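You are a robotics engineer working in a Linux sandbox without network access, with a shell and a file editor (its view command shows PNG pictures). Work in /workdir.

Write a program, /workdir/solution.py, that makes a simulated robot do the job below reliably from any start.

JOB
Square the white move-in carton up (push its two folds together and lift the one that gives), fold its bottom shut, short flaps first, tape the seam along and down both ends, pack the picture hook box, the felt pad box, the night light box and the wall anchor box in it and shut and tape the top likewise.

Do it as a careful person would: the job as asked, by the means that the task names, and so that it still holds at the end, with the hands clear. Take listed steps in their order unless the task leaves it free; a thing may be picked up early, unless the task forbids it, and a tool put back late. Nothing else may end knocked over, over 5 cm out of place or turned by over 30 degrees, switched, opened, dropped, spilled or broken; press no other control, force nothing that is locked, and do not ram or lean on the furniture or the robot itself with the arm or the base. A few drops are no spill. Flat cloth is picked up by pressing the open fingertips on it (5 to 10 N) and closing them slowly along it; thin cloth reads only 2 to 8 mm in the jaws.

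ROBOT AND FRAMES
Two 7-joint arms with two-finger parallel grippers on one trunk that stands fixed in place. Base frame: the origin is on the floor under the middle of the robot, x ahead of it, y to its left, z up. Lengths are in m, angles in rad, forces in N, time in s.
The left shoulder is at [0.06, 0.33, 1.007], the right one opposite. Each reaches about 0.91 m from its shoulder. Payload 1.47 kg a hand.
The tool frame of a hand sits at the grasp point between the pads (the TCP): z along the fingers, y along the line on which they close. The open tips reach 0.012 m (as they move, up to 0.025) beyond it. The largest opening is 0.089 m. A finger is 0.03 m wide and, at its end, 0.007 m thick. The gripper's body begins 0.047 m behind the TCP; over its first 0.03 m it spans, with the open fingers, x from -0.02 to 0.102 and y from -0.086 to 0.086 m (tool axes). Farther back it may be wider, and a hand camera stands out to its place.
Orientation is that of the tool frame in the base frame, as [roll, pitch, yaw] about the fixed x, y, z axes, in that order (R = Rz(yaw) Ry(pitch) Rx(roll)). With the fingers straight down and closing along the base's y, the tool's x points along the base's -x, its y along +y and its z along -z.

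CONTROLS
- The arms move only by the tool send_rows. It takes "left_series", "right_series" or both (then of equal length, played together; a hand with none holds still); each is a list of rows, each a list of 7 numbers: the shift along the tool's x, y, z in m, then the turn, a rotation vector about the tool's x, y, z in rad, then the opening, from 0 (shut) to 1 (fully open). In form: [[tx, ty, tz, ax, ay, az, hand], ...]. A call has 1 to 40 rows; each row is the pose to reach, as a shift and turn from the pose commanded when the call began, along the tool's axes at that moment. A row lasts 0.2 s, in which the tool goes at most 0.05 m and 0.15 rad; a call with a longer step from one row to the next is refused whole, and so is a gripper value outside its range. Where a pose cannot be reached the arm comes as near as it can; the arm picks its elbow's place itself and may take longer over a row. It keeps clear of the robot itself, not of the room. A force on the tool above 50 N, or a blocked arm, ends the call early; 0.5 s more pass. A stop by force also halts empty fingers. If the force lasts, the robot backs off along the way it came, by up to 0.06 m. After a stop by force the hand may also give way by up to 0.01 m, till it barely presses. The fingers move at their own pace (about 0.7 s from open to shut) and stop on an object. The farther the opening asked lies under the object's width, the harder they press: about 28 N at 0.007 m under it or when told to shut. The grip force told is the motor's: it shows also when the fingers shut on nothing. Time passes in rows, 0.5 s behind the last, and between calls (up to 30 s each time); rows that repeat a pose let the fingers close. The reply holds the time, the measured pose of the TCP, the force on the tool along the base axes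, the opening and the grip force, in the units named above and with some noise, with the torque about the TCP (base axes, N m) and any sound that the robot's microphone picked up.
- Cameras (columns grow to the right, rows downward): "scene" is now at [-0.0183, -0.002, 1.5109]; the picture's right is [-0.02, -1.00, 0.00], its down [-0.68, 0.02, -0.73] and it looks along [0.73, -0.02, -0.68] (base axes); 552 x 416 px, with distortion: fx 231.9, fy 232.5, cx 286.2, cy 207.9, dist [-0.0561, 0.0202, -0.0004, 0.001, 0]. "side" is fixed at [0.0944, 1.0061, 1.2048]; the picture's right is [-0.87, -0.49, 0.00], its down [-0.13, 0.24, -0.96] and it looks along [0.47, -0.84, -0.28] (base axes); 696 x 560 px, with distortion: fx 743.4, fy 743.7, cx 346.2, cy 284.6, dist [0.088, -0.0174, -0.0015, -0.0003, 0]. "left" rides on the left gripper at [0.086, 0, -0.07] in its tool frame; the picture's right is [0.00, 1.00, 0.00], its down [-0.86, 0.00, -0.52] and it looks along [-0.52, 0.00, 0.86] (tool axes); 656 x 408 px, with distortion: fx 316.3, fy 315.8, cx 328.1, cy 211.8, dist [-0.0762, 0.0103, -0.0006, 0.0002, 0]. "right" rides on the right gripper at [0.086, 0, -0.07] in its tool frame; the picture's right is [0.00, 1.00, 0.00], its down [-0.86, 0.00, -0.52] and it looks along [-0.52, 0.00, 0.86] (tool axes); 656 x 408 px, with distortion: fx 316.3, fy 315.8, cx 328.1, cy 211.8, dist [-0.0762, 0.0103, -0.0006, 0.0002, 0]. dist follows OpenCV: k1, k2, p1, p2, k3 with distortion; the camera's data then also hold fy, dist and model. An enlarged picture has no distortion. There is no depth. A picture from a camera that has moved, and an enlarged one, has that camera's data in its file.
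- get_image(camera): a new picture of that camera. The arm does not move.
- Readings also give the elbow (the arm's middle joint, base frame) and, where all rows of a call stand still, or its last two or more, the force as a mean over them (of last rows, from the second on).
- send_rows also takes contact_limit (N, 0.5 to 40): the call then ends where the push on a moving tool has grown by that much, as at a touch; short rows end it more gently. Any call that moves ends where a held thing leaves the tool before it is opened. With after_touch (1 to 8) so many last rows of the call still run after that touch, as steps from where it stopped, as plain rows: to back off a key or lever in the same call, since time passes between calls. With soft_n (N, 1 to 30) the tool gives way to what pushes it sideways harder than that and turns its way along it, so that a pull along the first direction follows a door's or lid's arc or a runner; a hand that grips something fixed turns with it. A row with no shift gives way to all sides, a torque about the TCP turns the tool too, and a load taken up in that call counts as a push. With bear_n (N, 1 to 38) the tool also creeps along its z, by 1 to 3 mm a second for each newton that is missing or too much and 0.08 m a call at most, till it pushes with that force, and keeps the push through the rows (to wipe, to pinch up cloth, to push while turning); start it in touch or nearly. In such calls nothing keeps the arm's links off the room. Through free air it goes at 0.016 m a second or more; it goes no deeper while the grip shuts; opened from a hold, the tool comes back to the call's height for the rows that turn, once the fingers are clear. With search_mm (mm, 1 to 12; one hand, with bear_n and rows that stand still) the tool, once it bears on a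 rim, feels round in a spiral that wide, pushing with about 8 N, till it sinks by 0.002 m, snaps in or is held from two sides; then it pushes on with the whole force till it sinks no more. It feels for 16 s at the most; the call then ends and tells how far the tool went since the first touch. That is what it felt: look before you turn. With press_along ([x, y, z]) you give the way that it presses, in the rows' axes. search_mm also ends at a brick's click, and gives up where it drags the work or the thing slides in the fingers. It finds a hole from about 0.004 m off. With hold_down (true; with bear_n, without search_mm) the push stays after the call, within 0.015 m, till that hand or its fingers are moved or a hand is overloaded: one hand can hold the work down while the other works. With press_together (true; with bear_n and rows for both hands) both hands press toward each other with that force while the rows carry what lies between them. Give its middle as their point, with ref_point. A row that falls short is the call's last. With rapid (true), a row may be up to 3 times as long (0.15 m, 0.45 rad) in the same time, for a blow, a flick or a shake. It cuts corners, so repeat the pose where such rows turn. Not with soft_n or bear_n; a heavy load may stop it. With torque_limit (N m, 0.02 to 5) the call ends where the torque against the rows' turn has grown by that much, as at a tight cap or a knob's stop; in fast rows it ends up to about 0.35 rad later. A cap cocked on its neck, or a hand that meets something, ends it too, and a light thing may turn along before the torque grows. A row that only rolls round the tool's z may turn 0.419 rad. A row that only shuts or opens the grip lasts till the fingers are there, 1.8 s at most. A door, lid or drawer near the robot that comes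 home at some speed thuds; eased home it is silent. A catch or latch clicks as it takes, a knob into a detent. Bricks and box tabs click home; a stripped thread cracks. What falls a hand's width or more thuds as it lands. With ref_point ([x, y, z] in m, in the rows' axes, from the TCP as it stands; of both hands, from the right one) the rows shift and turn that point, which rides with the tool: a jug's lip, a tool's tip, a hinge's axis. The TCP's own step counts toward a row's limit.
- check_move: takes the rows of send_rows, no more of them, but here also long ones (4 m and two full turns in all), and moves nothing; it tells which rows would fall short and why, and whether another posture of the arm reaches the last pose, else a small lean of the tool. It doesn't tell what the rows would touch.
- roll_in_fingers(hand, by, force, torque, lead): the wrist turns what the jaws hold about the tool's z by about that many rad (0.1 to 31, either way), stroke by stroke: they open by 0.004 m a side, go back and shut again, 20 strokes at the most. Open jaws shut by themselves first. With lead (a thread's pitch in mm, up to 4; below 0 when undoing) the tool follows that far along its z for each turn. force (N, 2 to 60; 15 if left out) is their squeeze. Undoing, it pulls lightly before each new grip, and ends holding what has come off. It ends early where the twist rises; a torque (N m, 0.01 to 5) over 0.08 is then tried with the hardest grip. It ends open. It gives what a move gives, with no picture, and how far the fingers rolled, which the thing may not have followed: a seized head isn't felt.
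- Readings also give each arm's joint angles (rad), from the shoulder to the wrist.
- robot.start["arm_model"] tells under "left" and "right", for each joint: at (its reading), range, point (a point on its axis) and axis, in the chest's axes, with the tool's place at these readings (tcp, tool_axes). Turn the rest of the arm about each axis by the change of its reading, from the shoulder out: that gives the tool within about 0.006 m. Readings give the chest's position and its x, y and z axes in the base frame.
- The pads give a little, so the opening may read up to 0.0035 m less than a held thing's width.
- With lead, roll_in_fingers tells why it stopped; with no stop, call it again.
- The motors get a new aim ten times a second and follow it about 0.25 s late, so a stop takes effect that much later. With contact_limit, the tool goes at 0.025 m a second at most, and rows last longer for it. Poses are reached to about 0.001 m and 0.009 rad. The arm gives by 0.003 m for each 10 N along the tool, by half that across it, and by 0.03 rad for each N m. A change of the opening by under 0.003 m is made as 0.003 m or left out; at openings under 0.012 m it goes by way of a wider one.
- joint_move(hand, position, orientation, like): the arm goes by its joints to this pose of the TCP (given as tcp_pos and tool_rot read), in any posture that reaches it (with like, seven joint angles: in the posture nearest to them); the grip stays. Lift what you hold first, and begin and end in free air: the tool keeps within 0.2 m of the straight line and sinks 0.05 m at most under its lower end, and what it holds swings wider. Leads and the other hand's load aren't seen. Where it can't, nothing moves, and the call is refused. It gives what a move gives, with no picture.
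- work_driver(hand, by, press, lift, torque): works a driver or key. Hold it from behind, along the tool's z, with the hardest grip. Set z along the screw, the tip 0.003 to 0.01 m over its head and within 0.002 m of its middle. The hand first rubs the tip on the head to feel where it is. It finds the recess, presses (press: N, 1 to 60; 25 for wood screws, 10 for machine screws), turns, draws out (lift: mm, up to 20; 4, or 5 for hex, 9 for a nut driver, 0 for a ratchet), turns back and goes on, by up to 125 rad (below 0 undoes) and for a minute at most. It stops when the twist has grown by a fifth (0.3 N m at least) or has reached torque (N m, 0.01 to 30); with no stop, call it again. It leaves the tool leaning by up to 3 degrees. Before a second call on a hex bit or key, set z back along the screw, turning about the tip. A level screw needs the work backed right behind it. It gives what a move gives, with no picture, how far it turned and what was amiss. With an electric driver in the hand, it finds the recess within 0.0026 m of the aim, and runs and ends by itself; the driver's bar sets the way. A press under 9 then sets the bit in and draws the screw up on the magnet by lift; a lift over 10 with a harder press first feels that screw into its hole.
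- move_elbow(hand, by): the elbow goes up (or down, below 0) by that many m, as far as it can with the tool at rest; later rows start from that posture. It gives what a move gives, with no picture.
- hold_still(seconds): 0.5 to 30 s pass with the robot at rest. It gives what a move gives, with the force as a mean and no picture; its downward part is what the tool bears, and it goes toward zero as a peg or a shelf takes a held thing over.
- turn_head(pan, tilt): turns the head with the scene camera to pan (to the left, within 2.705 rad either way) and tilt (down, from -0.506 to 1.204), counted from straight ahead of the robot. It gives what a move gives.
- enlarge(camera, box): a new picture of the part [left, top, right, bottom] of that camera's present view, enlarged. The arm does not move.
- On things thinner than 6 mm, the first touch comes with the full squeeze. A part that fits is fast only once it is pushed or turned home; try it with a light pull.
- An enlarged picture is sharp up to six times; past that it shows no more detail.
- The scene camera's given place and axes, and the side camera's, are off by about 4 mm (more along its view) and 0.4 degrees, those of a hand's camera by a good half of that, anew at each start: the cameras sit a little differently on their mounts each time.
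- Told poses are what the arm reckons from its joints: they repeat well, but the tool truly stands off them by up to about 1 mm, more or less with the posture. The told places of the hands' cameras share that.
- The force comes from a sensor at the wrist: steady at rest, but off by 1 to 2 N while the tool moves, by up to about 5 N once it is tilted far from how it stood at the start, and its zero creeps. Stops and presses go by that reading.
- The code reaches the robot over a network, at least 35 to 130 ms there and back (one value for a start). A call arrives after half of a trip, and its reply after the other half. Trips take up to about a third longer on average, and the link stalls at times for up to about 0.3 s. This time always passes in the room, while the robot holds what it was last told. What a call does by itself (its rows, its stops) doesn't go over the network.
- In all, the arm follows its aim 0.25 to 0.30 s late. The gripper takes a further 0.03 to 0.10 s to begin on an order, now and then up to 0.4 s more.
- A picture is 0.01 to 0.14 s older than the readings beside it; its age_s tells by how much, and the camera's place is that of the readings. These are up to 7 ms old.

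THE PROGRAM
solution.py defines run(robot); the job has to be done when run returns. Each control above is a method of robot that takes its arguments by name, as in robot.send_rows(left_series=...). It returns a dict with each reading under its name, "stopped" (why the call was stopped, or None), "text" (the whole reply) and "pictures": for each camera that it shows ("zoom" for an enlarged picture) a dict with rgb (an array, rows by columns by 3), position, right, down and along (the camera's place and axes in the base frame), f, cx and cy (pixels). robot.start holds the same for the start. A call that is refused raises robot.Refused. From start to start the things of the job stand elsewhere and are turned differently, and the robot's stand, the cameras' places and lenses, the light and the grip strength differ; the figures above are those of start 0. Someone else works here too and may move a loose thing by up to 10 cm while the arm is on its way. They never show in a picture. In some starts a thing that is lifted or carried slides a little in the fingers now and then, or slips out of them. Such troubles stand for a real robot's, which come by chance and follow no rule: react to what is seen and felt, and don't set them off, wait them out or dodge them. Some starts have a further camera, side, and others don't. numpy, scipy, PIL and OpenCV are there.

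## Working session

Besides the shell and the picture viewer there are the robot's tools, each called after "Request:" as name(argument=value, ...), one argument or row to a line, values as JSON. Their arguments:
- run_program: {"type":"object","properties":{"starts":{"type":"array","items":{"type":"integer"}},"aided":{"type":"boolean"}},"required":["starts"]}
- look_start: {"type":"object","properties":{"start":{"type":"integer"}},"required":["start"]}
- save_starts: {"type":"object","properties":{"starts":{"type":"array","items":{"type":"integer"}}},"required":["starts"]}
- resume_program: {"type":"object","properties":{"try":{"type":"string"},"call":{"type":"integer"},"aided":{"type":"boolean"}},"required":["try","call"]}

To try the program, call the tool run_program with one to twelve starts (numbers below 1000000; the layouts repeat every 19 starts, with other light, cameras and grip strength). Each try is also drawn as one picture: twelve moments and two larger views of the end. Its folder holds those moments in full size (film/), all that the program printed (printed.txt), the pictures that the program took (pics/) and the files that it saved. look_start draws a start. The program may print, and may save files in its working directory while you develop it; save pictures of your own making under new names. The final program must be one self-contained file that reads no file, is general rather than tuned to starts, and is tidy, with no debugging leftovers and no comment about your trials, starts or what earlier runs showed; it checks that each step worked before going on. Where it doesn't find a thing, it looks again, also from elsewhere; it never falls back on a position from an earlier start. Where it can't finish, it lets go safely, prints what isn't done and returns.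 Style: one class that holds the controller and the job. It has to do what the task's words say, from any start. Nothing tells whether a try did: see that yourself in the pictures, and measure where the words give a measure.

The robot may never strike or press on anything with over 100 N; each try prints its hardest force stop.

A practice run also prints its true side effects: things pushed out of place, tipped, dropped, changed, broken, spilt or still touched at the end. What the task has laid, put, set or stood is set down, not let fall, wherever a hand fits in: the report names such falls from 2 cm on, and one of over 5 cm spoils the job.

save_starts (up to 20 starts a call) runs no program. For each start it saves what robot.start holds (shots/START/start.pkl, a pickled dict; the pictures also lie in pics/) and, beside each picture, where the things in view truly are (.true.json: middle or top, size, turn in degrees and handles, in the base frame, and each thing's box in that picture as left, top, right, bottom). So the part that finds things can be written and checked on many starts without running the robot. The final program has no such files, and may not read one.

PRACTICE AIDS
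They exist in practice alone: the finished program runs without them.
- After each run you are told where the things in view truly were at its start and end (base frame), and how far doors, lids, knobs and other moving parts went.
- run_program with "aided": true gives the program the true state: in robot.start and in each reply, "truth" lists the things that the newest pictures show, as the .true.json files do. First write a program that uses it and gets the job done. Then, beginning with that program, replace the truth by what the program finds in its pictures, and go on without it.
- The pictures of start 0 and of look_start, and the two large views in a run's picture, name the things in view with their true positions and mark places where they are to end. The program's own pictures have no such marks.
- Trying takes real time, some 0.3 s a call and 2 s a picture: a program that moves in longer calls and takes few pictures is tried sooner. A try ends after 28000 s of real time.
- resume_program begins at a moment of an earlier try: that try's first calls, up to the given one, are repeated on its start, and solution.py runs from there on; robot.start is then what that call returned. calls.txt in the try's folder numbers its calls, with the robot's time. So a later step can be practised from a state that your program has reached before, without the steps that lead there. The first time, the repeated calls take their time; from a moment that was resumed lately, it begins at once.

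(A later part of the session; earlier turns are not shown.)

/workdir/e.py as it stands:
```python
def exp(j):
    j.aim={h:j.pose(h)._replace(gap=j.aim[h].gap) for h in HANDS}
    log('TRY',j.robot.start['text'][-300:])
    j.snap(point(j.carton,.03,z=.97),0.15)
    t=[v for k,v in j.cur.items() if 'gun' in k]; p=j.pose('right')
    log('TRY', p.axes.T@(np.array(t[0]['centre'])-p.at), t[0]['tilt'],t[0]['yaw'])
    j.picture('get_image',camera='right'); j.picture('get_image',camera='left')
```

View /workdir/v/a.png

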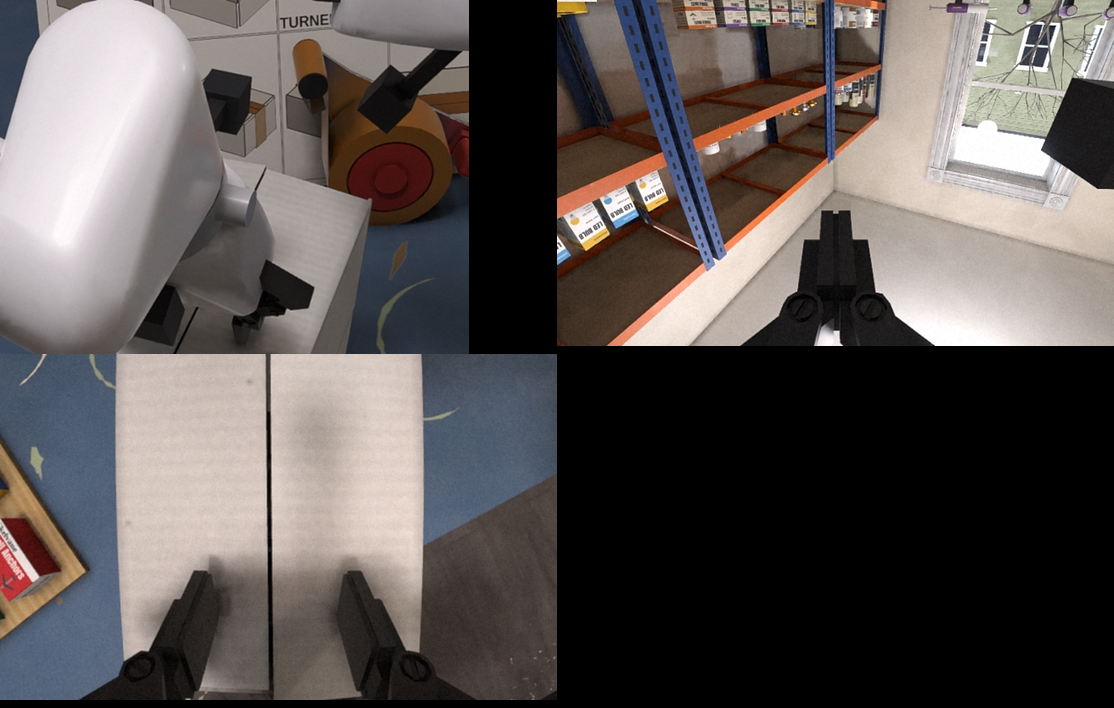

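```bash
cd /workdir; ls; wc -l src/*; cat build.sh l.sh p.sh; cat src/a_head.py
```

```text
__pycache__
build.sh
cam.py
e.py
exp1.py
kin.py
l.sh
lib.py
lib0.py
m.sh
mont.py
p.sh
pics
plan.py
runs
shots
solution.py
src
start0
summ.py
t.py
v
  355 src/a_head.py
  162 src/b_ctrl.py
  142 src/c_see.py
  484 src/d_job.py
   84 src/z_dev.py
 1227 total
#!/bin/bash
# build.sh                       -> final solution.py
# build.sh STATE step step ...   -> dev solution.py (STATE = - or run:name)
cd /workdir
if [ $# = 0 ]; then cat src/[a-y]_*.py > solution.py; else
  st=$1; shift
  [ "$st" = - ] && st="" || st=$(ls /workdir/runs/${st%%:*}_*/state_*${st##*:}*.pkl | head -1)
  cat src/[a-z]_*.py e.py > solution.py
  python3 - "$st" "$@" >> solution.py <<'PY'
import sys
print('STATE=%r\nSTEPS=%r'%(sys.argv[1],sys.argv[2:]))
PY
  [ -n "$st" ] && grep -h "=== $(basename $st .pkl | cut -c7-)" $(dirname $st)/log.txt
fi
python3 -m py_compile solution.py
#!/bin/bash
# l.sh [run-number] : log of a run (N= tail lines, G= grep, A=1 all lines, S=start regex)
d=$(ls -d /workdir/runs/${1:-}* | sort | tail -1); echo $d
sed -n "/${S:-.}/,\$p" $d/log.txt | grep -E "${G:-.}" | ( [ -n "$A" ] && cat || grep -vE '^[0-9]+ ([LR][-0-9.,]+ F-?[01]\.[0-9],-?[01]\.[0-9],-?[01]\.[0-9] )*\| $' ) | sed -E 's/stopped in row ([0-9]+) \((.).* hand\): the held thing left.*measured one/LEFT-TOOL \2/' | cut -c1-${W:-230} | tail -${N:-100}
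#!/bin/bash
# p.sh cols scale files-regex [run] : montage of pictures of the newest run -> v/a.png
d=$(ls -d /workdir/runs/${4:-}* | sort | tail -1)
f=$(ls $d/*.png $d/pics/*.png | grep -E "$3" | tail -${N:-12})
python3 /workdir/mont.py /workdir/v/a.png $1 $2 $f && echo $f | tr ' ' '\n' | xargs -n1 basename | tr '\n' ' '
"""Square up a flat carton, tape its bottom, pack four small boxes and tape its top."""
import math
import re
from collections import namedtuple

import cv2
import numpy as np
from scipy.spatial.transform import Rotation

HANDS = ("left", "right")
UP = np.array([0.0, 0.0, 1.0])
AHEAD = np.array([1.0, 0.0, 0.0])
TABLE = 0.74

# The carton: walls between their creases, card and flaps.
LENGTH, WIDTH, HEIGHT, CARD, FLAP = 0.22, 0.15, 0.102, 0.0035, 0.075
SHORT_HINGE = HEIGHT / 2 - 0.004          # above the walls' middle
FLAT = (LENGTH + WIDTH, HEIGHT + 2 * FLAP)
FLAT_TOP = TABLE + 0.008
ON_FLAPS = TABLE + FLAP + HEIGHT / 2      # height of the walls' middle, bottom up
ON_END = TABLE + (LENGTH + CARD) / 2      # the same, standing on an end
UPRIGHT = TABLE + (HEIGHT + CARD) / 2     # the same, standing on its bottom

# The boxes in packing order, and the top of the board that they lie on.
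BOXES = {
    "picture hook box": (0.082, 0.052, 0.034),
    "felt pad box": (0.084, 0.048, 0.028),
    "night light box": (0.078, 0.056, 0.038),
    "wall anchor box": (0.080, 0.050, 0.033),
}
BOARD = TABLE + 0.009

# The tape gun lying on its side; x runs from the middle of its roll toward its tip.
GUN_GRIP = np.array([-0.090, -0.0255, TABLE + 0.033])
ROLLER = np.array([0.198, 0.034, 0.003])  # in the frame of the hand that holds it
ROLLER_RADIUS = 0.0125
TAPE_END = 0.06                           # how far the tape goes down an end wall

OPEN = 0.089
FAST, EASY, SLOW = 0.04, 0.012, 0.004     # metres a row
SHOULDERS = {"left": np.array([0.06, 0.33, 1.007]), "right": np.array([0.06, -0.33, 1.007])}
PARKED = {"left": np.array([0.30, 0.47, 1.08]), "right": np.array([0.30, -0.56, 1.08])}
LEAST_TWIST = {"left": -225.0, "right": -170.0}

MAP_CORNER, MAP_CELL, MAP_SHAPE = np.array([0.25, -0.9]), 0.004, (220, 380)

Pose = namedtuple("Pose", "at axes gap", defaults=(None,))
Place = namedtuple("Place", "x y yaw")
Shape = namedtuple("Shape", "base rise flaps", defaults=((),))


class Trouble(Exception):
    """A step has not worked."""


class Moved(Trouble):
    """A thing is no longer where it was seen."""


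class OutOfReach(Trouble):
    """An arm has fallen short of its pose."""


def sin(degrees):
    return math.sin(math.radians(degrees))


def cos(degrees):
    return math.cos(math.radians(degrees))


def wrap(degrees, period=360.0):
    return (degrees + period / 2) % period - period / 2


def unit(vector):
    return np.asarray(vector, float) / np.linalg.norm(vector)


def heading(degrees):
    return np.array([cos(degrees), sin(degrees), 0.0])


def bearing(vector):
    return math.degrees(math.atan2(vector[1], vector[0]))


def point(place, along=0.0, across=0.0, z=0.0):
    """A point given in the frame of a thing on the table; z is its height above the floor."""
    c, s = cos(place.yaw), sin(place.yaw)
    return np.array([place.x + along * c - across * s, place.y + along * s + across * c, z])


def between(start, end, share):
    return Place(*(a + (b - a) * share for a, b in zip(start, end)))


def apart(one, other):
    return math.hypot(one.x - other.x, one.y - other.y)


def frame(z, x):
    """Tool axes with the fingers along z and the camera toward x."""
    z = unit(z)
    x = unit(x - z * (x @ z))
    y = np.array([z[1] * x[2] - z[2] * x[1], z[2] * x[0] - z[0] * x[2], z[0] * x[1] - z[1] * x[0]])
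    return np.column_stack([x, y, z])


def leaning(toward, degrees, camera):
    """Tool axes with the fingers down and the wrist leaning toward a direction."""
    return frame(-UP * cos(degrees) - toward * sin(degrees), camera)


def finger_reach(gap):
    """How far the fingertips stand beyond the TCP at this opening."""
    return math.sqrt(0.055 ** 2 - (gap / 2 - 0.009) ** 2) - 0.0298


def tips_at(at, axes, gap=0.0):
    """The pose that has the middle between the fingertips at this point."""
    return Pose(at - axes[:, 2] * finger_reach(gap), axes, gap)


def touching(at, normal, axes, gap=0.0):
    """The pose whose fingertips just touch the face that has this point and normal."""
    depth = 0.014 * abs(axes[:, 0] @ normal) + (gap / 2 + 0.007) * abs(axes[:, 1] @ normal)
    return tips_at(at + normal * depth, axes, gap)


def shifted(pose, by):
    return pose._replace(at=pose.at + by)


def swing_twist(axes):
    """Split tool axes into the tilt from straight down and the camera's heading."""
    z = axes[:, 2]
    level = math.hypot(z[0], z[1])
    swing = np.array([z[1], -z[0], 0.0]) * (math.atan2(level, -z[2]) / max(level, 1e-9))
    return swing, bearing(Rotation.from_rotvec(-swing).apply(axes[:, 0]))


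def from_swing_twist(swing, twist):
    return Rotation.from_rotvec(swing).as_matrix() @ frame(-UP, heading(twist))


def turn_between(one, other):
    return Rotation.from_matrix(one.T @ other).as_rotvec()


def spare_reach(hand, pose):
    """How far the wrist stays inside the range of its arm, neither stretched nor folded."""
    z = pose.axes[:, 2]
    offset = pose.at - 0.247 * z - SHOULDERS[hand]
    axial = offset @ z
    span = np.hypot(axial, np.sqrt(np.maximum((offset ** 2).sum(-1) - axial ** 2, 0.0)) - 0.076)
    return np.minimum(0.645 - span, span - 0.14)


def within_reach(hand, pose):
    """A pose in free air, drawn toward the shoulder as far as the arm needs."""
    back = unit((SHOULDERS[hand] - pose.at) * [1, 1, 0])
    for distance in np.arange(0.0, 0.2, 0.005):
        if spare_reach(hand, shifted(pose, back * distance)) > 0.012:
            return shifted(pose, back * distance)
    return pose


def project(picture, points):
    """Pixels (column, row) of points in the base frame."""
    offset = np.asarray(points, float) - np.asarray(picture["position"])
    depth = np.maximum(offset @ np.asarray(picture["along"]), 1e-3)
    x = np.clip(offset @ np.asarray(picture["right"]) / depth, -2.0, 2.0)
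    y = np.clip(offset @ np.asarray(picture["down"]) / depth, -2.0, 2.0)
    if picture.get("dist") is not None:
        k1, k2, p1, p2, k3 = picture["dist"]
        r = x * x + y * y
        bulge = 1 + r * (k1 + r * (k2 + r * k3))
        x, y = (x * bulge + 2 * p1 * x * y + p2 * (r + 2 * x * x),
                y * bulge + 2 * p2 * x * y + p1 * (r + 2 * y * y))
    return np.stack([picture["cx"] + picture["f"] * x,
                     picture["cy"] + (picture.get("fy") or picture["f"]) * y], -1)


def sample(image, pixels, border=cv2.BORDER_REPLICATE):
    pixels = np.atleast_2d(pixels).astype(np.float32)
    grid = pixels if pixels.ndim == 3 else pixels[None]
    values = cv2.remap(image, grid[..., 0], grid[..., 1], cv2.INTER_LINEAR, borderMode=border)
    return values if pixels.ndim == 3 else values[0]


def placed(place, points):
    """Points of a thing's own frame in the base frame."""
    c, s = cos(place.yaw), sin(place.yaw)
    return np.asarray(points) @ np.array([[c, s, 0], [-s, c, 0], [0, 0, 1]]) + [place.x, place.y, 0]


def local(place, points):
    """Points of the base frame along and across a thing."""
    offset = points - point(place)
    return offset @ heading(place.yaw), offset @ heading(place.yaw + 90)


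def lattice(xs, ys, z):
    x, y = np.meshgrid(xs, ys, indexing="ij")
    return np.stack([x, y, np.full_like(x, z)], -1)


def patch(back, front, right, left):
    """Points that fill a rectangle in a thing's own frame."""
    along, across = (np.linspace(a, b, 2 + int((b - a) / 0.03)) for a, b in ((back, front), (right, left)))
    return lattice(along, across, 0.0).reshape(-1, 3)


def plan_view(picture, z):
    """The picture as a map of the level plane at height z; black where it is not seen."""
    xs, ys = (MAP_CORNER[i] + MAP_CELL * np.arange(MAP_SHAPE[i]) for i in range(2))
    return sample(picture["rgb"], project(picture, lattice(xs, ys, z)), cv2.BORDER_CONSTANT)


def colours(rgb):
    """Masks of the colours that tell the things apart."""
    r, g, b = np.moveaxis(np.log(rgb.astype(np.float32) + 8), -1, 0)
    seen = rgb.max(-1) > 0
    return {
        "blue": (b - r > 0.22) & (b - g > 0.05),
        "white": (abs(b - r) < 0.22) & (abs(g - r) < 0.15) & (g > math.log(105)),
        "red": (r - g > 0.7) & (g - b < 0.25),
        "orange": (r - b > 0.75) & (g - b > 0.3) & (r - g > 0.28),
        "yellow": (g - b > 0.85) & (r - g < 0.28),
        "green": (g - r > 0.3) & (g - b > 0.1),
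        "black": seen & (rgb.max(-1) < 50),
        "seen": seen,
    }


def best_match(layers, stencil, radius, yaws):
    """Place and score of the best match of a stencil, which gives one weight map a layer."""
    cells = np.arange(-round(radius / MAP_CELL), round(radius / MAP_CELL) + 1) * MAP_CELL
    x, y = np.meshgrid(cells, cells, indexing="ij")
    best = (-np.inf, None)
    for yaw in yaws:
        weights = stencil(x * cos(yaw) + y * sin(yaw), y * cos(yaw) - x * sin(yaw))
        score = sum(cv2.filter2D(layer.astype(np.float32), -1, np.float32(weight / weight.sum()),
                                 borderType=cv2.BORDER_CONSTANT)
                    for layer, weight in zip(layers, weights)) / len(layers)
        cell = np.unravel_index(score.argmax(), score.shape)
        if score[cell] > best[0]:
            best = (float(score[cell]), Place(*(MAP_CORNER + MAP_CELL * np.array(cell)), float(yaw)))
    return best[1], best[0]


def outline(corners, closed=True):
    corners = [np.asarray(corner, float) for corner in corners]
    return list(zip(corners, corners[1:] + corners[:1] * closed))


def rectangle(length, width, z):
    return outline([(a * length / 2, b * width / 2, z) for a, b in ((1, 1), (-1, 1), (-1, -1), (1, -1))])


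def circle(radius, z):
    return outline([heading(angle) * radius + UP * z for angle in range(0, 360, 15)])


FLAT_EDGES = rectangle(*FLAT, FLAT_TOP)
GUN_EDGES = circle(0.054, TABLE + 0.055) + circle(0.034, TABLE + 0.055) + [
    (np.array([-0.185, side, z]), np.array([-0.065, side, z])) for side, z in ((-0.0375, TABLE + 0.04), (-0.0135, TABLE + 0.02))]


def block(length, width, height, foot=TABLE):
    return Shape(np.array([corner for corner, _ in rectangle(length, width, foot)]), UP * height)


def tube(angle):
    """The carton on its side with its end walls raised by this angle, in the frame of the flat."""
    fold = np.array([-FLAT[0] / 2, -FLAT[1] / 2, TABLE + CARD / 2])
    wall = np.array([WIDTH * cos(angle), 0.0, WIDTH * sin(angle) + CARD])
    return Shape(fold + [0 * AHEAD, LENGTH * AHEAD, LENGTH * AHEAD + wall, wall], np.array([0.0, FLAT[1], 0.0]))


def standing(middle, long=None, short=None, shear=0):
    """The carton with its walls' middle at this height and those upper flaps that have an angle."""
    base, rise, _ = block(LENGTH + CARD, WIDTH + CARD, middle + HEIGHT / 2 - TABLE)
    base[:, 0] += base[:, 1] * sin(shear)
    flaps = [(a, b, FLAP * (UP * cos(angle) - unit((a + b) * [1, 1, 0]) * sin(angle)))
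             for (a, b), angle in zip(outline(base + rise), (long, short, long, short)) if angle is not None]
    return Shape(base, rise, flaps)


def seen_edges(picture, place, shape):
    """The edges of those faces of a prism that look toward the camera, and the outlines of its flaps."""
    def keyed(lines):
        return {tuple(np.round(a + b, 4)): (a, b) for a, b in lines}

    base, rise, flaps = shape
    eye = np.array([*local(place, np.asarray(picture["position"])), picture["position"][2]])
    edges = {}
    for face in [base, base + rise] + [np.array([a, b, b + rise, a + rise]) for a, b in outline(base)]:
        normal = unit(np.cross(face[1] - face[0], face[2] - face[1]))
        normal *= np.sign(normal @ (face.mean(0) - base.mean(0) - rise / 2))
        if normal @ unit(eye - face.mean(0)) > 0.08:
            edges.update(keyed(outline(face)))
    for a, b, flap in flaps:
        edges.pop(*keyed([(a, b)]), None)
        edges.update(keyed(outline([a, a + flap, b + flap, b], closed=False)))
    return list(edges.values())


def fit_edges(picture, edges, guess, shift, turn):
    """Slide and turn a thing's edges onto those in the picture: its place and the share that is seen."""
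    points, directions = [], []
    spacing = sum(np.linalg.norm(b - a) for a, b in edges) / 130
    for a, b in edges:
        count = max(1, round(np.linalg.norm(b - a) / spacing))
        points += [a + (b - a) * (i + 0.5) / count for i in range(count)]
        directions += [unit(b - a)] * count
    points, directions = np.array(points), np.array(directions)
    size = np.sqrt((points[:, :2] ** 2).sum(1).mean())
    metres = np.linalg.norm(placed(guess, points.mean(0)) - picture["position"]) / picture["f"]
    image = np.log(picture["rgb"].astype(np.float32) + 25)

    def contrast(view, place, offsets, across):
        pixels = project(picture, placed(place, points)[None] + offsets[:, None])
        tangent = project(picture, placed(place, points + 0.001 * directions)) - project(picture, placed(place, points))
        normal = tangent[:, ::-1] * [1, -1] * across / (np.linalg.norm(tangent, axis=1, keepdims=True) + 1e-9)
        jump = np.linalg.norm(sample(view, pixels + normal) - sample(view, pixels - normal), axis=-1)
        return jump / (jump + 0.25)

    step = max(min(shift / 5, size / 22), 0.8 * metres)
    leads = [guess]
    while True:
        across = max(1.2, step / metres)
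        view = cv2.GaussianBlur(image, (0, 0), 0.6 * across)
        span = np.arange(-round(shift / step), round(shift / step) + 1) * step
        offsets = lattice(span, span, 0.0).reshape(-1, 3)
        yaw_step = math.degrees(step / size)
        found = []
        for lead in leads:
            trials = []
            for k in range(-round(turn / yaw_step), round(turn / yaw_step) + 1):
                trial = lead._replace(yaw=lead.yaw + k * yaw_step)
                scores = contrast(view, trial, offsets, across).mean(1)
                trials += [(scores[i], Place(trial.x + offsets[i, 0], trial.y + offsets[i, 1], trial.yaw))
                           for i in np.argsort(scores)[-12:]]
            found += trials
        leads = []
        for _, place in sorted(found, reverse=True):
            if len(leads) < 4 and all(apart(place, other) + size * abs(math.radians(place.yaw - other.yaw))
                                      > 2.5 * step for other in leads):
                leads.append(place)
        if step < 0.6 * metres:
            seen = contrast(view, leads[0], np.zeros((1, 3)), 1.5) > 0.25
            return leads[0], float(seen.mean())
        shift, turn, step = step, yaw_step, step / 2
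```

```bash
cd /workdir; cat src/b_ctrl.py src/c_see.py
```

```text
class CartonJob:
    """The two arms, the cameras and the steps of the job."""

    def __init__(self, robot):
        self.robot = robot
        self.reply = robot.start
        self.aim = {hand: self.pose(hand) for hand in HANDS}
        self.zero = {hand: np.zeros(3) for hand in HANDS}
        self.held = {hand: None for hand in HANDS}
        self.sounds = ""
        self.sight_error = np.zeros(3)
        self.overview = self.clearance = self.table_edge = None
        self.carton = self.bottom_near = self.gun = self.gun_home = None

    # Moving the arms

    def call(self, control, **arguments):
        reply = getattr(self.robot, control)(**arguments)
        if "left_tcp_pos" in reply:
            self.reply = reply
        self.sounds += " ".join(line for line in reply["text"].splitlines() if line.startswith("heard"))
        return reply

    def pose(self, hand):
        axes = Rotation.from_euler("xyz", self.reply[f"{hand}_tool_rot"]).as_matrix()
        return Pose(np.array(self.reply[f"{hand}_tcp_pos"]), axes, self.reply[f"{hand}_width"])

    def tare(self, *hands):
        for hand in hands:
            self.zero[hand] = np.array(self.reply[f"{hand}_ft_force"])

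    def force(self, hand):
        """The force that the hand exerts, counted from its last taring."""
        return self.zero[hand] - self.reply[f"{hand}_ft_force"]

    def wait(self, seconds):
        self.call("hold_still", seconds=seconds)

    def rows(self, paths, speed, turn):
        """Cut the hands' paths into rows that are played together."""
        rows, last = [], {hand: self.aim[hand] for hand in paths}
        for poses in zip(*paths.values()):
            goal = {hand: pose._replace(gap=last[hand].gap) if pose.gap is None else pose
                    for hand, pose in zip(paths, poses)}
            turns = {hand: turn_between(last[hand].axes, goal[hand].axes) for hand in paths}
            count = math.ceil(max(max(np.linalg.norm(goal[hand].at - last[hand].at) / speed,
                                      np.linalg.norm(turns[hand]) / turn, 1.0) for hand in paths))
            for share in np.arange(1, count + 1) / count:
                rows.append({hand: Pose(last[hand].at + (goal[hand].at - last[hand].at) * share,
                                        last[hand].axes @ Rotation.from_rotvec(turns[hand] * share).as_matrix(),
                                        goal[hand].gap) for hand in paths})
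            last = goal
        return rows

    def send(self, rows, **options):
        """One call of send_rows; returns why it ended early, if it did."""
        series = {}
        for hand in rows[0]:
            start = self.aim[hand]
            series[f"{hand}_series"] = [
                [*map(float, start.axes.T @ (row[hand].at - start.at)),
                 *map(float, turn_between(start.axes, row[hand].axes)),
                 float(np.clip(row[hand].gap / OPEN, 0.0, 1.0))] for row in rows]
        reply = self.call("send_rows", **series, **options)
        self.aim.update(rows[-1])
        reason = reply["stopped"] or next((line for line in reply["text"].splitlines() if "out of reach" in line), None)
        if reason:
            for hand in HANDS if reply["stopped"] else rows[0]:
                self.aim[hand] = self.pose(hand)._replace(gap=self.aim[hand].gap)
        return reason

    def move(self, paths, speed=FAST, turn=0.12):
        """Take each hand of paths through its poses, all in step."""
        rows = self.rows(paths, speed, turn)
        while rows:
            batch = rows[:min(40, int(2.8 / turn))]
            reason = self.send(batch)
            if not reason:
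                rows = rows[len(batch):]
                continue
            done = int(re.search(r"row (\d+)", reason + " row 1").group(1))
            if "out of reach" in reason:
                if any(np.linalg.norm(self.aim[hand].at - goal.at) > 0.012
                       or np.linalg.norm(turn_between(self.aim[hand].axes, goal.axes)) > 0.06
                       for hand, goal in batch[done - 1].items()):
                    raise OutOfReach(reason)
            elif "left the tool" in reason and not any(self.held[hand] and f"({hand} hand)" in reason for hand in HANDS):
                done = min(done, len(rows) - 1)
            else:
                raise Trouble(reason)
            rows = self.rows({hand: [row[hand] for row in rows[done:]] for hand in paths}, speed * 1.01, turn * 1.01)

    def go(self, hand, *poses, speed=FAST, turn=0.12):
        self.move({hand: poses}, speed, turn)

    def nudge(self, hand, by, speed=EASY):
        self.go(hand, shifted(self.aim[hand], by), speed=speed)

    def grip(self, hand, gap):
        """Open or shut the jaws where they are; returns the opening reached."""
        self.go(hand, self.aim[hand]._replace(gap=gap))
        return self.pose(hand).gap

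    def touch(self, hand, by, newtons=2.0):
        """Move until the hand meets something; returns whether it did."""
        rows = self.rows({hand: [shifted(self.aim[hand], by)]}, 0.002, 0.1)[:40]
        return bool(self.send(rows, contact_limit=newtons))

    def press(self, hand, direction, newtons, limit, give=0.0008):
        """Push on by short steps until the force is reached, leaving the other hand's hold alone."""
        gone = 0.0
        for _ in range(20):
            missing = newtons - self.force(hand) @ direction
            if abs(missing) < 0.2 * newtons:
                return
            step = float(np.clip(missing * give, -0.006, 0.006))
            gone += step
            if gone > limit:
                break
            self.nudge(hand, direction * step, SLOW)
        raise Trouble(f"the {hand} hand finds nothing firm to press on")

    def way(self, hand, goal, height):
        """A way through free air, no lower than height, that keeps the wrist within its turn."""
        start = self.aim[hand]
        (swing, twist), (goal_swing, goal_twist) = swing_twist(start.axes), swing_twist(goal.axes)
        wound = bearing(start.at - SHOULDERS[hand]) + math.degrees(self.reply[f"{hand}_joint angles"][6])
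        twist = wound + wrap(twist - wound)
        goal_twist = LEAST_TWIST[hand] + (goal_twist - LEAST_TWIST[hand]) % 360
        begin, end = (pose.at + UP * max(0.0, height - pose.at[2]) for pose in (start, goal))
        poses = [within_reach(hand, Pose(begin + (end - begin) * share,
                                         from_swing_twist(swing + (goal_swing - swing) * share,
                                                          twist + (goal_twist - twist) * share), goal.gap))
                 for share in np.linspace(0, 1, 7)]
        return [poses[0]._replace(gap=start.gap)] + poses[1:] + [within_reach(hand, goal)]

    def travel(self, goals, height):
        """Take hands through free air to their goals; an arm that gets stuck goes by its joints."""
        try:
            self.move({hand: self.way(hand, goal, height) for hand, goal in goals.items()})
        except OutOfReach:
            for hand, goal in goals.items():
                above = self.way(hand, goal, height)[-2]
                try:
                    self.call("joint_move", hand=hand, position=above.at.tolist(), like=self.posture(hand, above),
                              orientation=Rotation.from_matrix(above.axes).as_euler("xyz").tolist())
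                except self.robot.Refused as refusal:
                    raise Trouble(f"the {hand} arm finds no way: {refusal}") from refusal
                self.aim[hand] = self.pose(hand)._replace(gap=self.aim[hand].gap)
                self.go(hand, above, within_reach(hand, goal))

    @staticmethod
    def posture(hand, pose):
        """Joint angles with the elbow up and the wrist unwound, near this pose."""
        azimuth = bearing(pose.at - SHOULDERS[hand])
        twist = wrap(swing_twist(pose.axes)[1] - azimuth)
        return [math.radians(azimuth), 0.0, 0.0, 1.8, 0.0, 1.3, math.radians(twist)]

    def park(self, *hands, height=1.06):
        self.travel({hand: Pose(PARKED[hand], frame(-UP, AHEAD)) for hand in hands}, height)

    # Looking

    def picture(self, control, **arguments):
        picture = dict(next(iter(self.call(control, **arguments)["pictures"].values())))
        if arguments["camera"] == "scene":
            picture["position"] = np.asarray(picture["position"]) + self.sight_error
        return picture

    def look_around(self):
        self.overview = self.picture("get_image", camera="scene")
        return self.overview

    def look_at(self, spot, radius):
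        """An enlarged picture of the scene camera."""
        rows, columns = self.overview["rgb"].shape[:2]
        half = self.overview["f"] * radius / ((spot - self.overview["position"]) @ self.overview["along"])
        half = np.minimum([half, half * rows / columns], [columns / 2, rows / 2])
        middle = np.clip(project(self.overview, spot), half, [columns, rows] - half)
        return self.picture("enlarge", camera="scene", box=[int(v) for v in (*(middle - half), *(middle + half))])

    def views(self, hand, spot):
        """Pictures of the table: from the head, and then from a hand held over it."""
        yield self.look_around()
        self.park(*HANDS)
        yield self.look_around()
        self.travel({hand: Pose(np.array([0.45, spot[1], 1.1]), leaning(-AHEAD, 45, AHEAD), OPEN)}, 1.06)
        picture = self.picture("get_image", camera=hand)
        self.park(hand)
        yield picture

    def find_flat(self):
        """The flat carton; its yaw points from the fold that stays down to the fold that lifts."""
        def stencil(along, across):
            outside = np.maximum(abs(along) - FLAT[0] / 2, abs(across) - FLAT[1] / 2)
            return outside < 0, (outside >= 0) & (outside < 0.02)

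        for view in self.views("right", SHOULDERS["right"]):
            masks = colours(plan_view(view, FLAT_TOP))
            rough, score = best_match([masks["white"], masks["blue"]], stencil, 0.26, range(-180, 0, 4))
            if score < 0.7:
                continue
            picture = self.look_at(point(rough, z=FLAT_TOP), 0.32)
            flat, seen = fit_edges(picture, FLAT_EDGES, rough, 0.02, 5)
            if seen < 0.6:
                continue
            grey = picture["rgb"].mean(-1).astype(np.float32)
            slots = []
            for side in (-1, 1):
                strip = lattice(side * (LENGTH - WIDTH) / 2 + np.linspace(-0.008, 0.008, 17),
                                np.r_[-0.115:-0.06:0.005, 0.065:0.12:0.005], FLAT_TOP)
                shade = np.median(sample(grey, project(picture, placed(flat, strip))), axis=1)
                slots.append(shade.min() / shade.max())
            return flat if slots[0] < slots[1] else flat._replace(yaw=flat.yaw + 180)
        raise Trouble("the flat carton is not to be seen")

    def fit_flat(self, guess):
        """The flat carton where it should be, or else wherever it has got to."""
        picture = self.look_at(point(guess, z=FLAT_TOP), 0.32)
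        flat, seen = fit_edges(picture, FLAT_EDGES, guess, 0.025, 6)
        return flat if seen > 0.6 else self.find_flat()

    def find_shape(self, guess, shapes):
        """Which of these shapes the carton has, and its place: near the guess, or wherever it has got to."""
        for shift, turn in ((0.02, 8), (0.12, 24)):
            middle = placed(guess, np.mean([shape.base.mean(0) + shape.rise / 2 for shape in shapes.values()], axis=0))
            picture = self.look_at(middle, 0.24 + shift)
            fits = {name: fit_edges(picture, seen_edges(picture, guess, shape), guess, shift, turn)
                    for name, shape in shapes.items()}
            name = max(fits, key=lambda key: fits[key][1])
            if fits[name][1] > 0.6:
                return name, fits[name][0]
        raise Trouble("the carton does not stand as it should")

    def find_carton(self, middle, longs=(None,), short=None, shears=(0,)):
        """Look where the standing carton is now."""
        shapes = {(long, shear): standing(middle, long, short, shear) for long in longs for shear in shears}
        self.carton = self.find_shape(self.carton, shapes)[1]
        return self.carton

    def find_open_tube(self):
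        return self.find_carton(ON_FLAPS, (0,), 0, (-12, -8, -4, 0, 4, 8, 12))

    def find_gun(self):
        """The middle of the gun's roll, and the way that its tip points."""
        def stencil(along, across):
            radius = np.hypot(along, across)
            handle = (abs(along + 0.125) < 0.055) & (abs(across - GUN_GRIP[1]) < 0.012)
            return radius < 0.03, (radius > 0.038) & (radius < 0.052), handle

        for view in self.views("right", PARKED["right"]):
            masks = colours(plan_view(view, TABLE + 0.05))
            rough, score = best_match([masks["red"], masks["orange"], masks["red"]], stencil, 0.2, range(-180, 180, 6))
            gun = self.fit_gun(rough) if score > 0.6 else None
            if gun:
                return gun
        raise Trouble("the tape gun is not to be seen")

    def fit_gun(self, guess):
        gun, seen = fit_edges(self.look_at(point(guess, -0.05, z=TABLE + 0.04), 0.2), GUN_EDGES, guess, 0.015, 8)
        return gun if seen > 0.55 else None

    def map_table(self):
        """Chart the table's front edge and how far each spot lies from the things around the carton."""
        cells = lattice(*(MAP_CORNER[i] + MAP_CELL * np.arange(MAP_SHAPE[i]) for i in range(2)), 0.0)
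        view = plan_view(self.overview, TABLE)
        blue = colours(view)["blue"]
        middle = abs(cells[0, :, 1] + 0.15) < 0.4
        light = np.where(blue, view[..., 2], 0)[:, middle]
        rows = np.percentile(light, 70, axis=1)
        self.table_edge = cells[np.argmax(rows > 0.75 * np.median(light[light > 0])), 0, 0]
        along, across = local(self.carton, cells)
        flat = (abs(along) < FLAT[0] / 2 + 0.014) & (abs(across) < FLAT[1] / 2 + 0.014)
        taken = ~blue & ~flat & (cells[..., 0] > self.table_edge + 0.015)
        taken = cv2.morphologyEx(np.uint8(taken), cv2.MORPH_OPEN, np.ones((8, 8), np.uint8))
        along, across = local(self.gun, cells)
        taken[np.hypot(along, across) < 0.056] = 1
        taken[(along > -0.19) & (along < 0.12) & (abs(across - GUN_GRIP[1]) < 0.015)] = 1
        self.clearance = MAP_CELL * (cv2.distanceTransform(1 - taken, cv2.DIST_L2, 5)
                                     - cv2.distanceTransform(taken, cv2.DIST_L2, 5))

    def room(self, points):
        """How far the nearest of each set of points stays from other things."""
        return sample(self.clearance, ((points[..., :2] - MAP_CORNER) / MAP_CELL)[..., ::-1]).min(-1)

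    def best_spot(self, wish, yaws, zones, foot, poses, swept=None):
        """The place near wish with room in its zones, the table under its foot and its poses in reach."""
        grid = lattice(np.arange(0.42, 0.76, 0.01), np.arange(-0.5, 0.15, 0.01), 0.0).reshape(-1, 3)
        best = (-np.inf, wish)
        for yaw in yaws:
            origin = Place(0.0, 0.0, yaw)
            margins = [self.room(grid[:, None] + placed(origin, zones)),
                       grid[:, 0] + placed(origin, foot)[:, 0].min() - self.table_edge]
            margins += [spare_reach(hand, shifted(pose, grid)) for hand, pose in poses(origin)]
            for share in (0.25, 0.5, 0.75) if swept is not None else ():
                passing = grid[:, None] * share + placed(between(wish, origin, share), swept)
                margins.append(self.room(passing) + 0.012)
            score = (np.minimum(np.min(margins, axis=0), 0.015) * 30 + np.minimum(margins, 0.03).sum(0)
                     - np.linalg.norm(grid - point(wish), axis=1) - 0.002 * abs(yaw - wish.yaw))
            if score.max() > best[0]:
                best = (score.max(), Place(*grid[score.argmax(), :2], yaw))
        return best[1]
```

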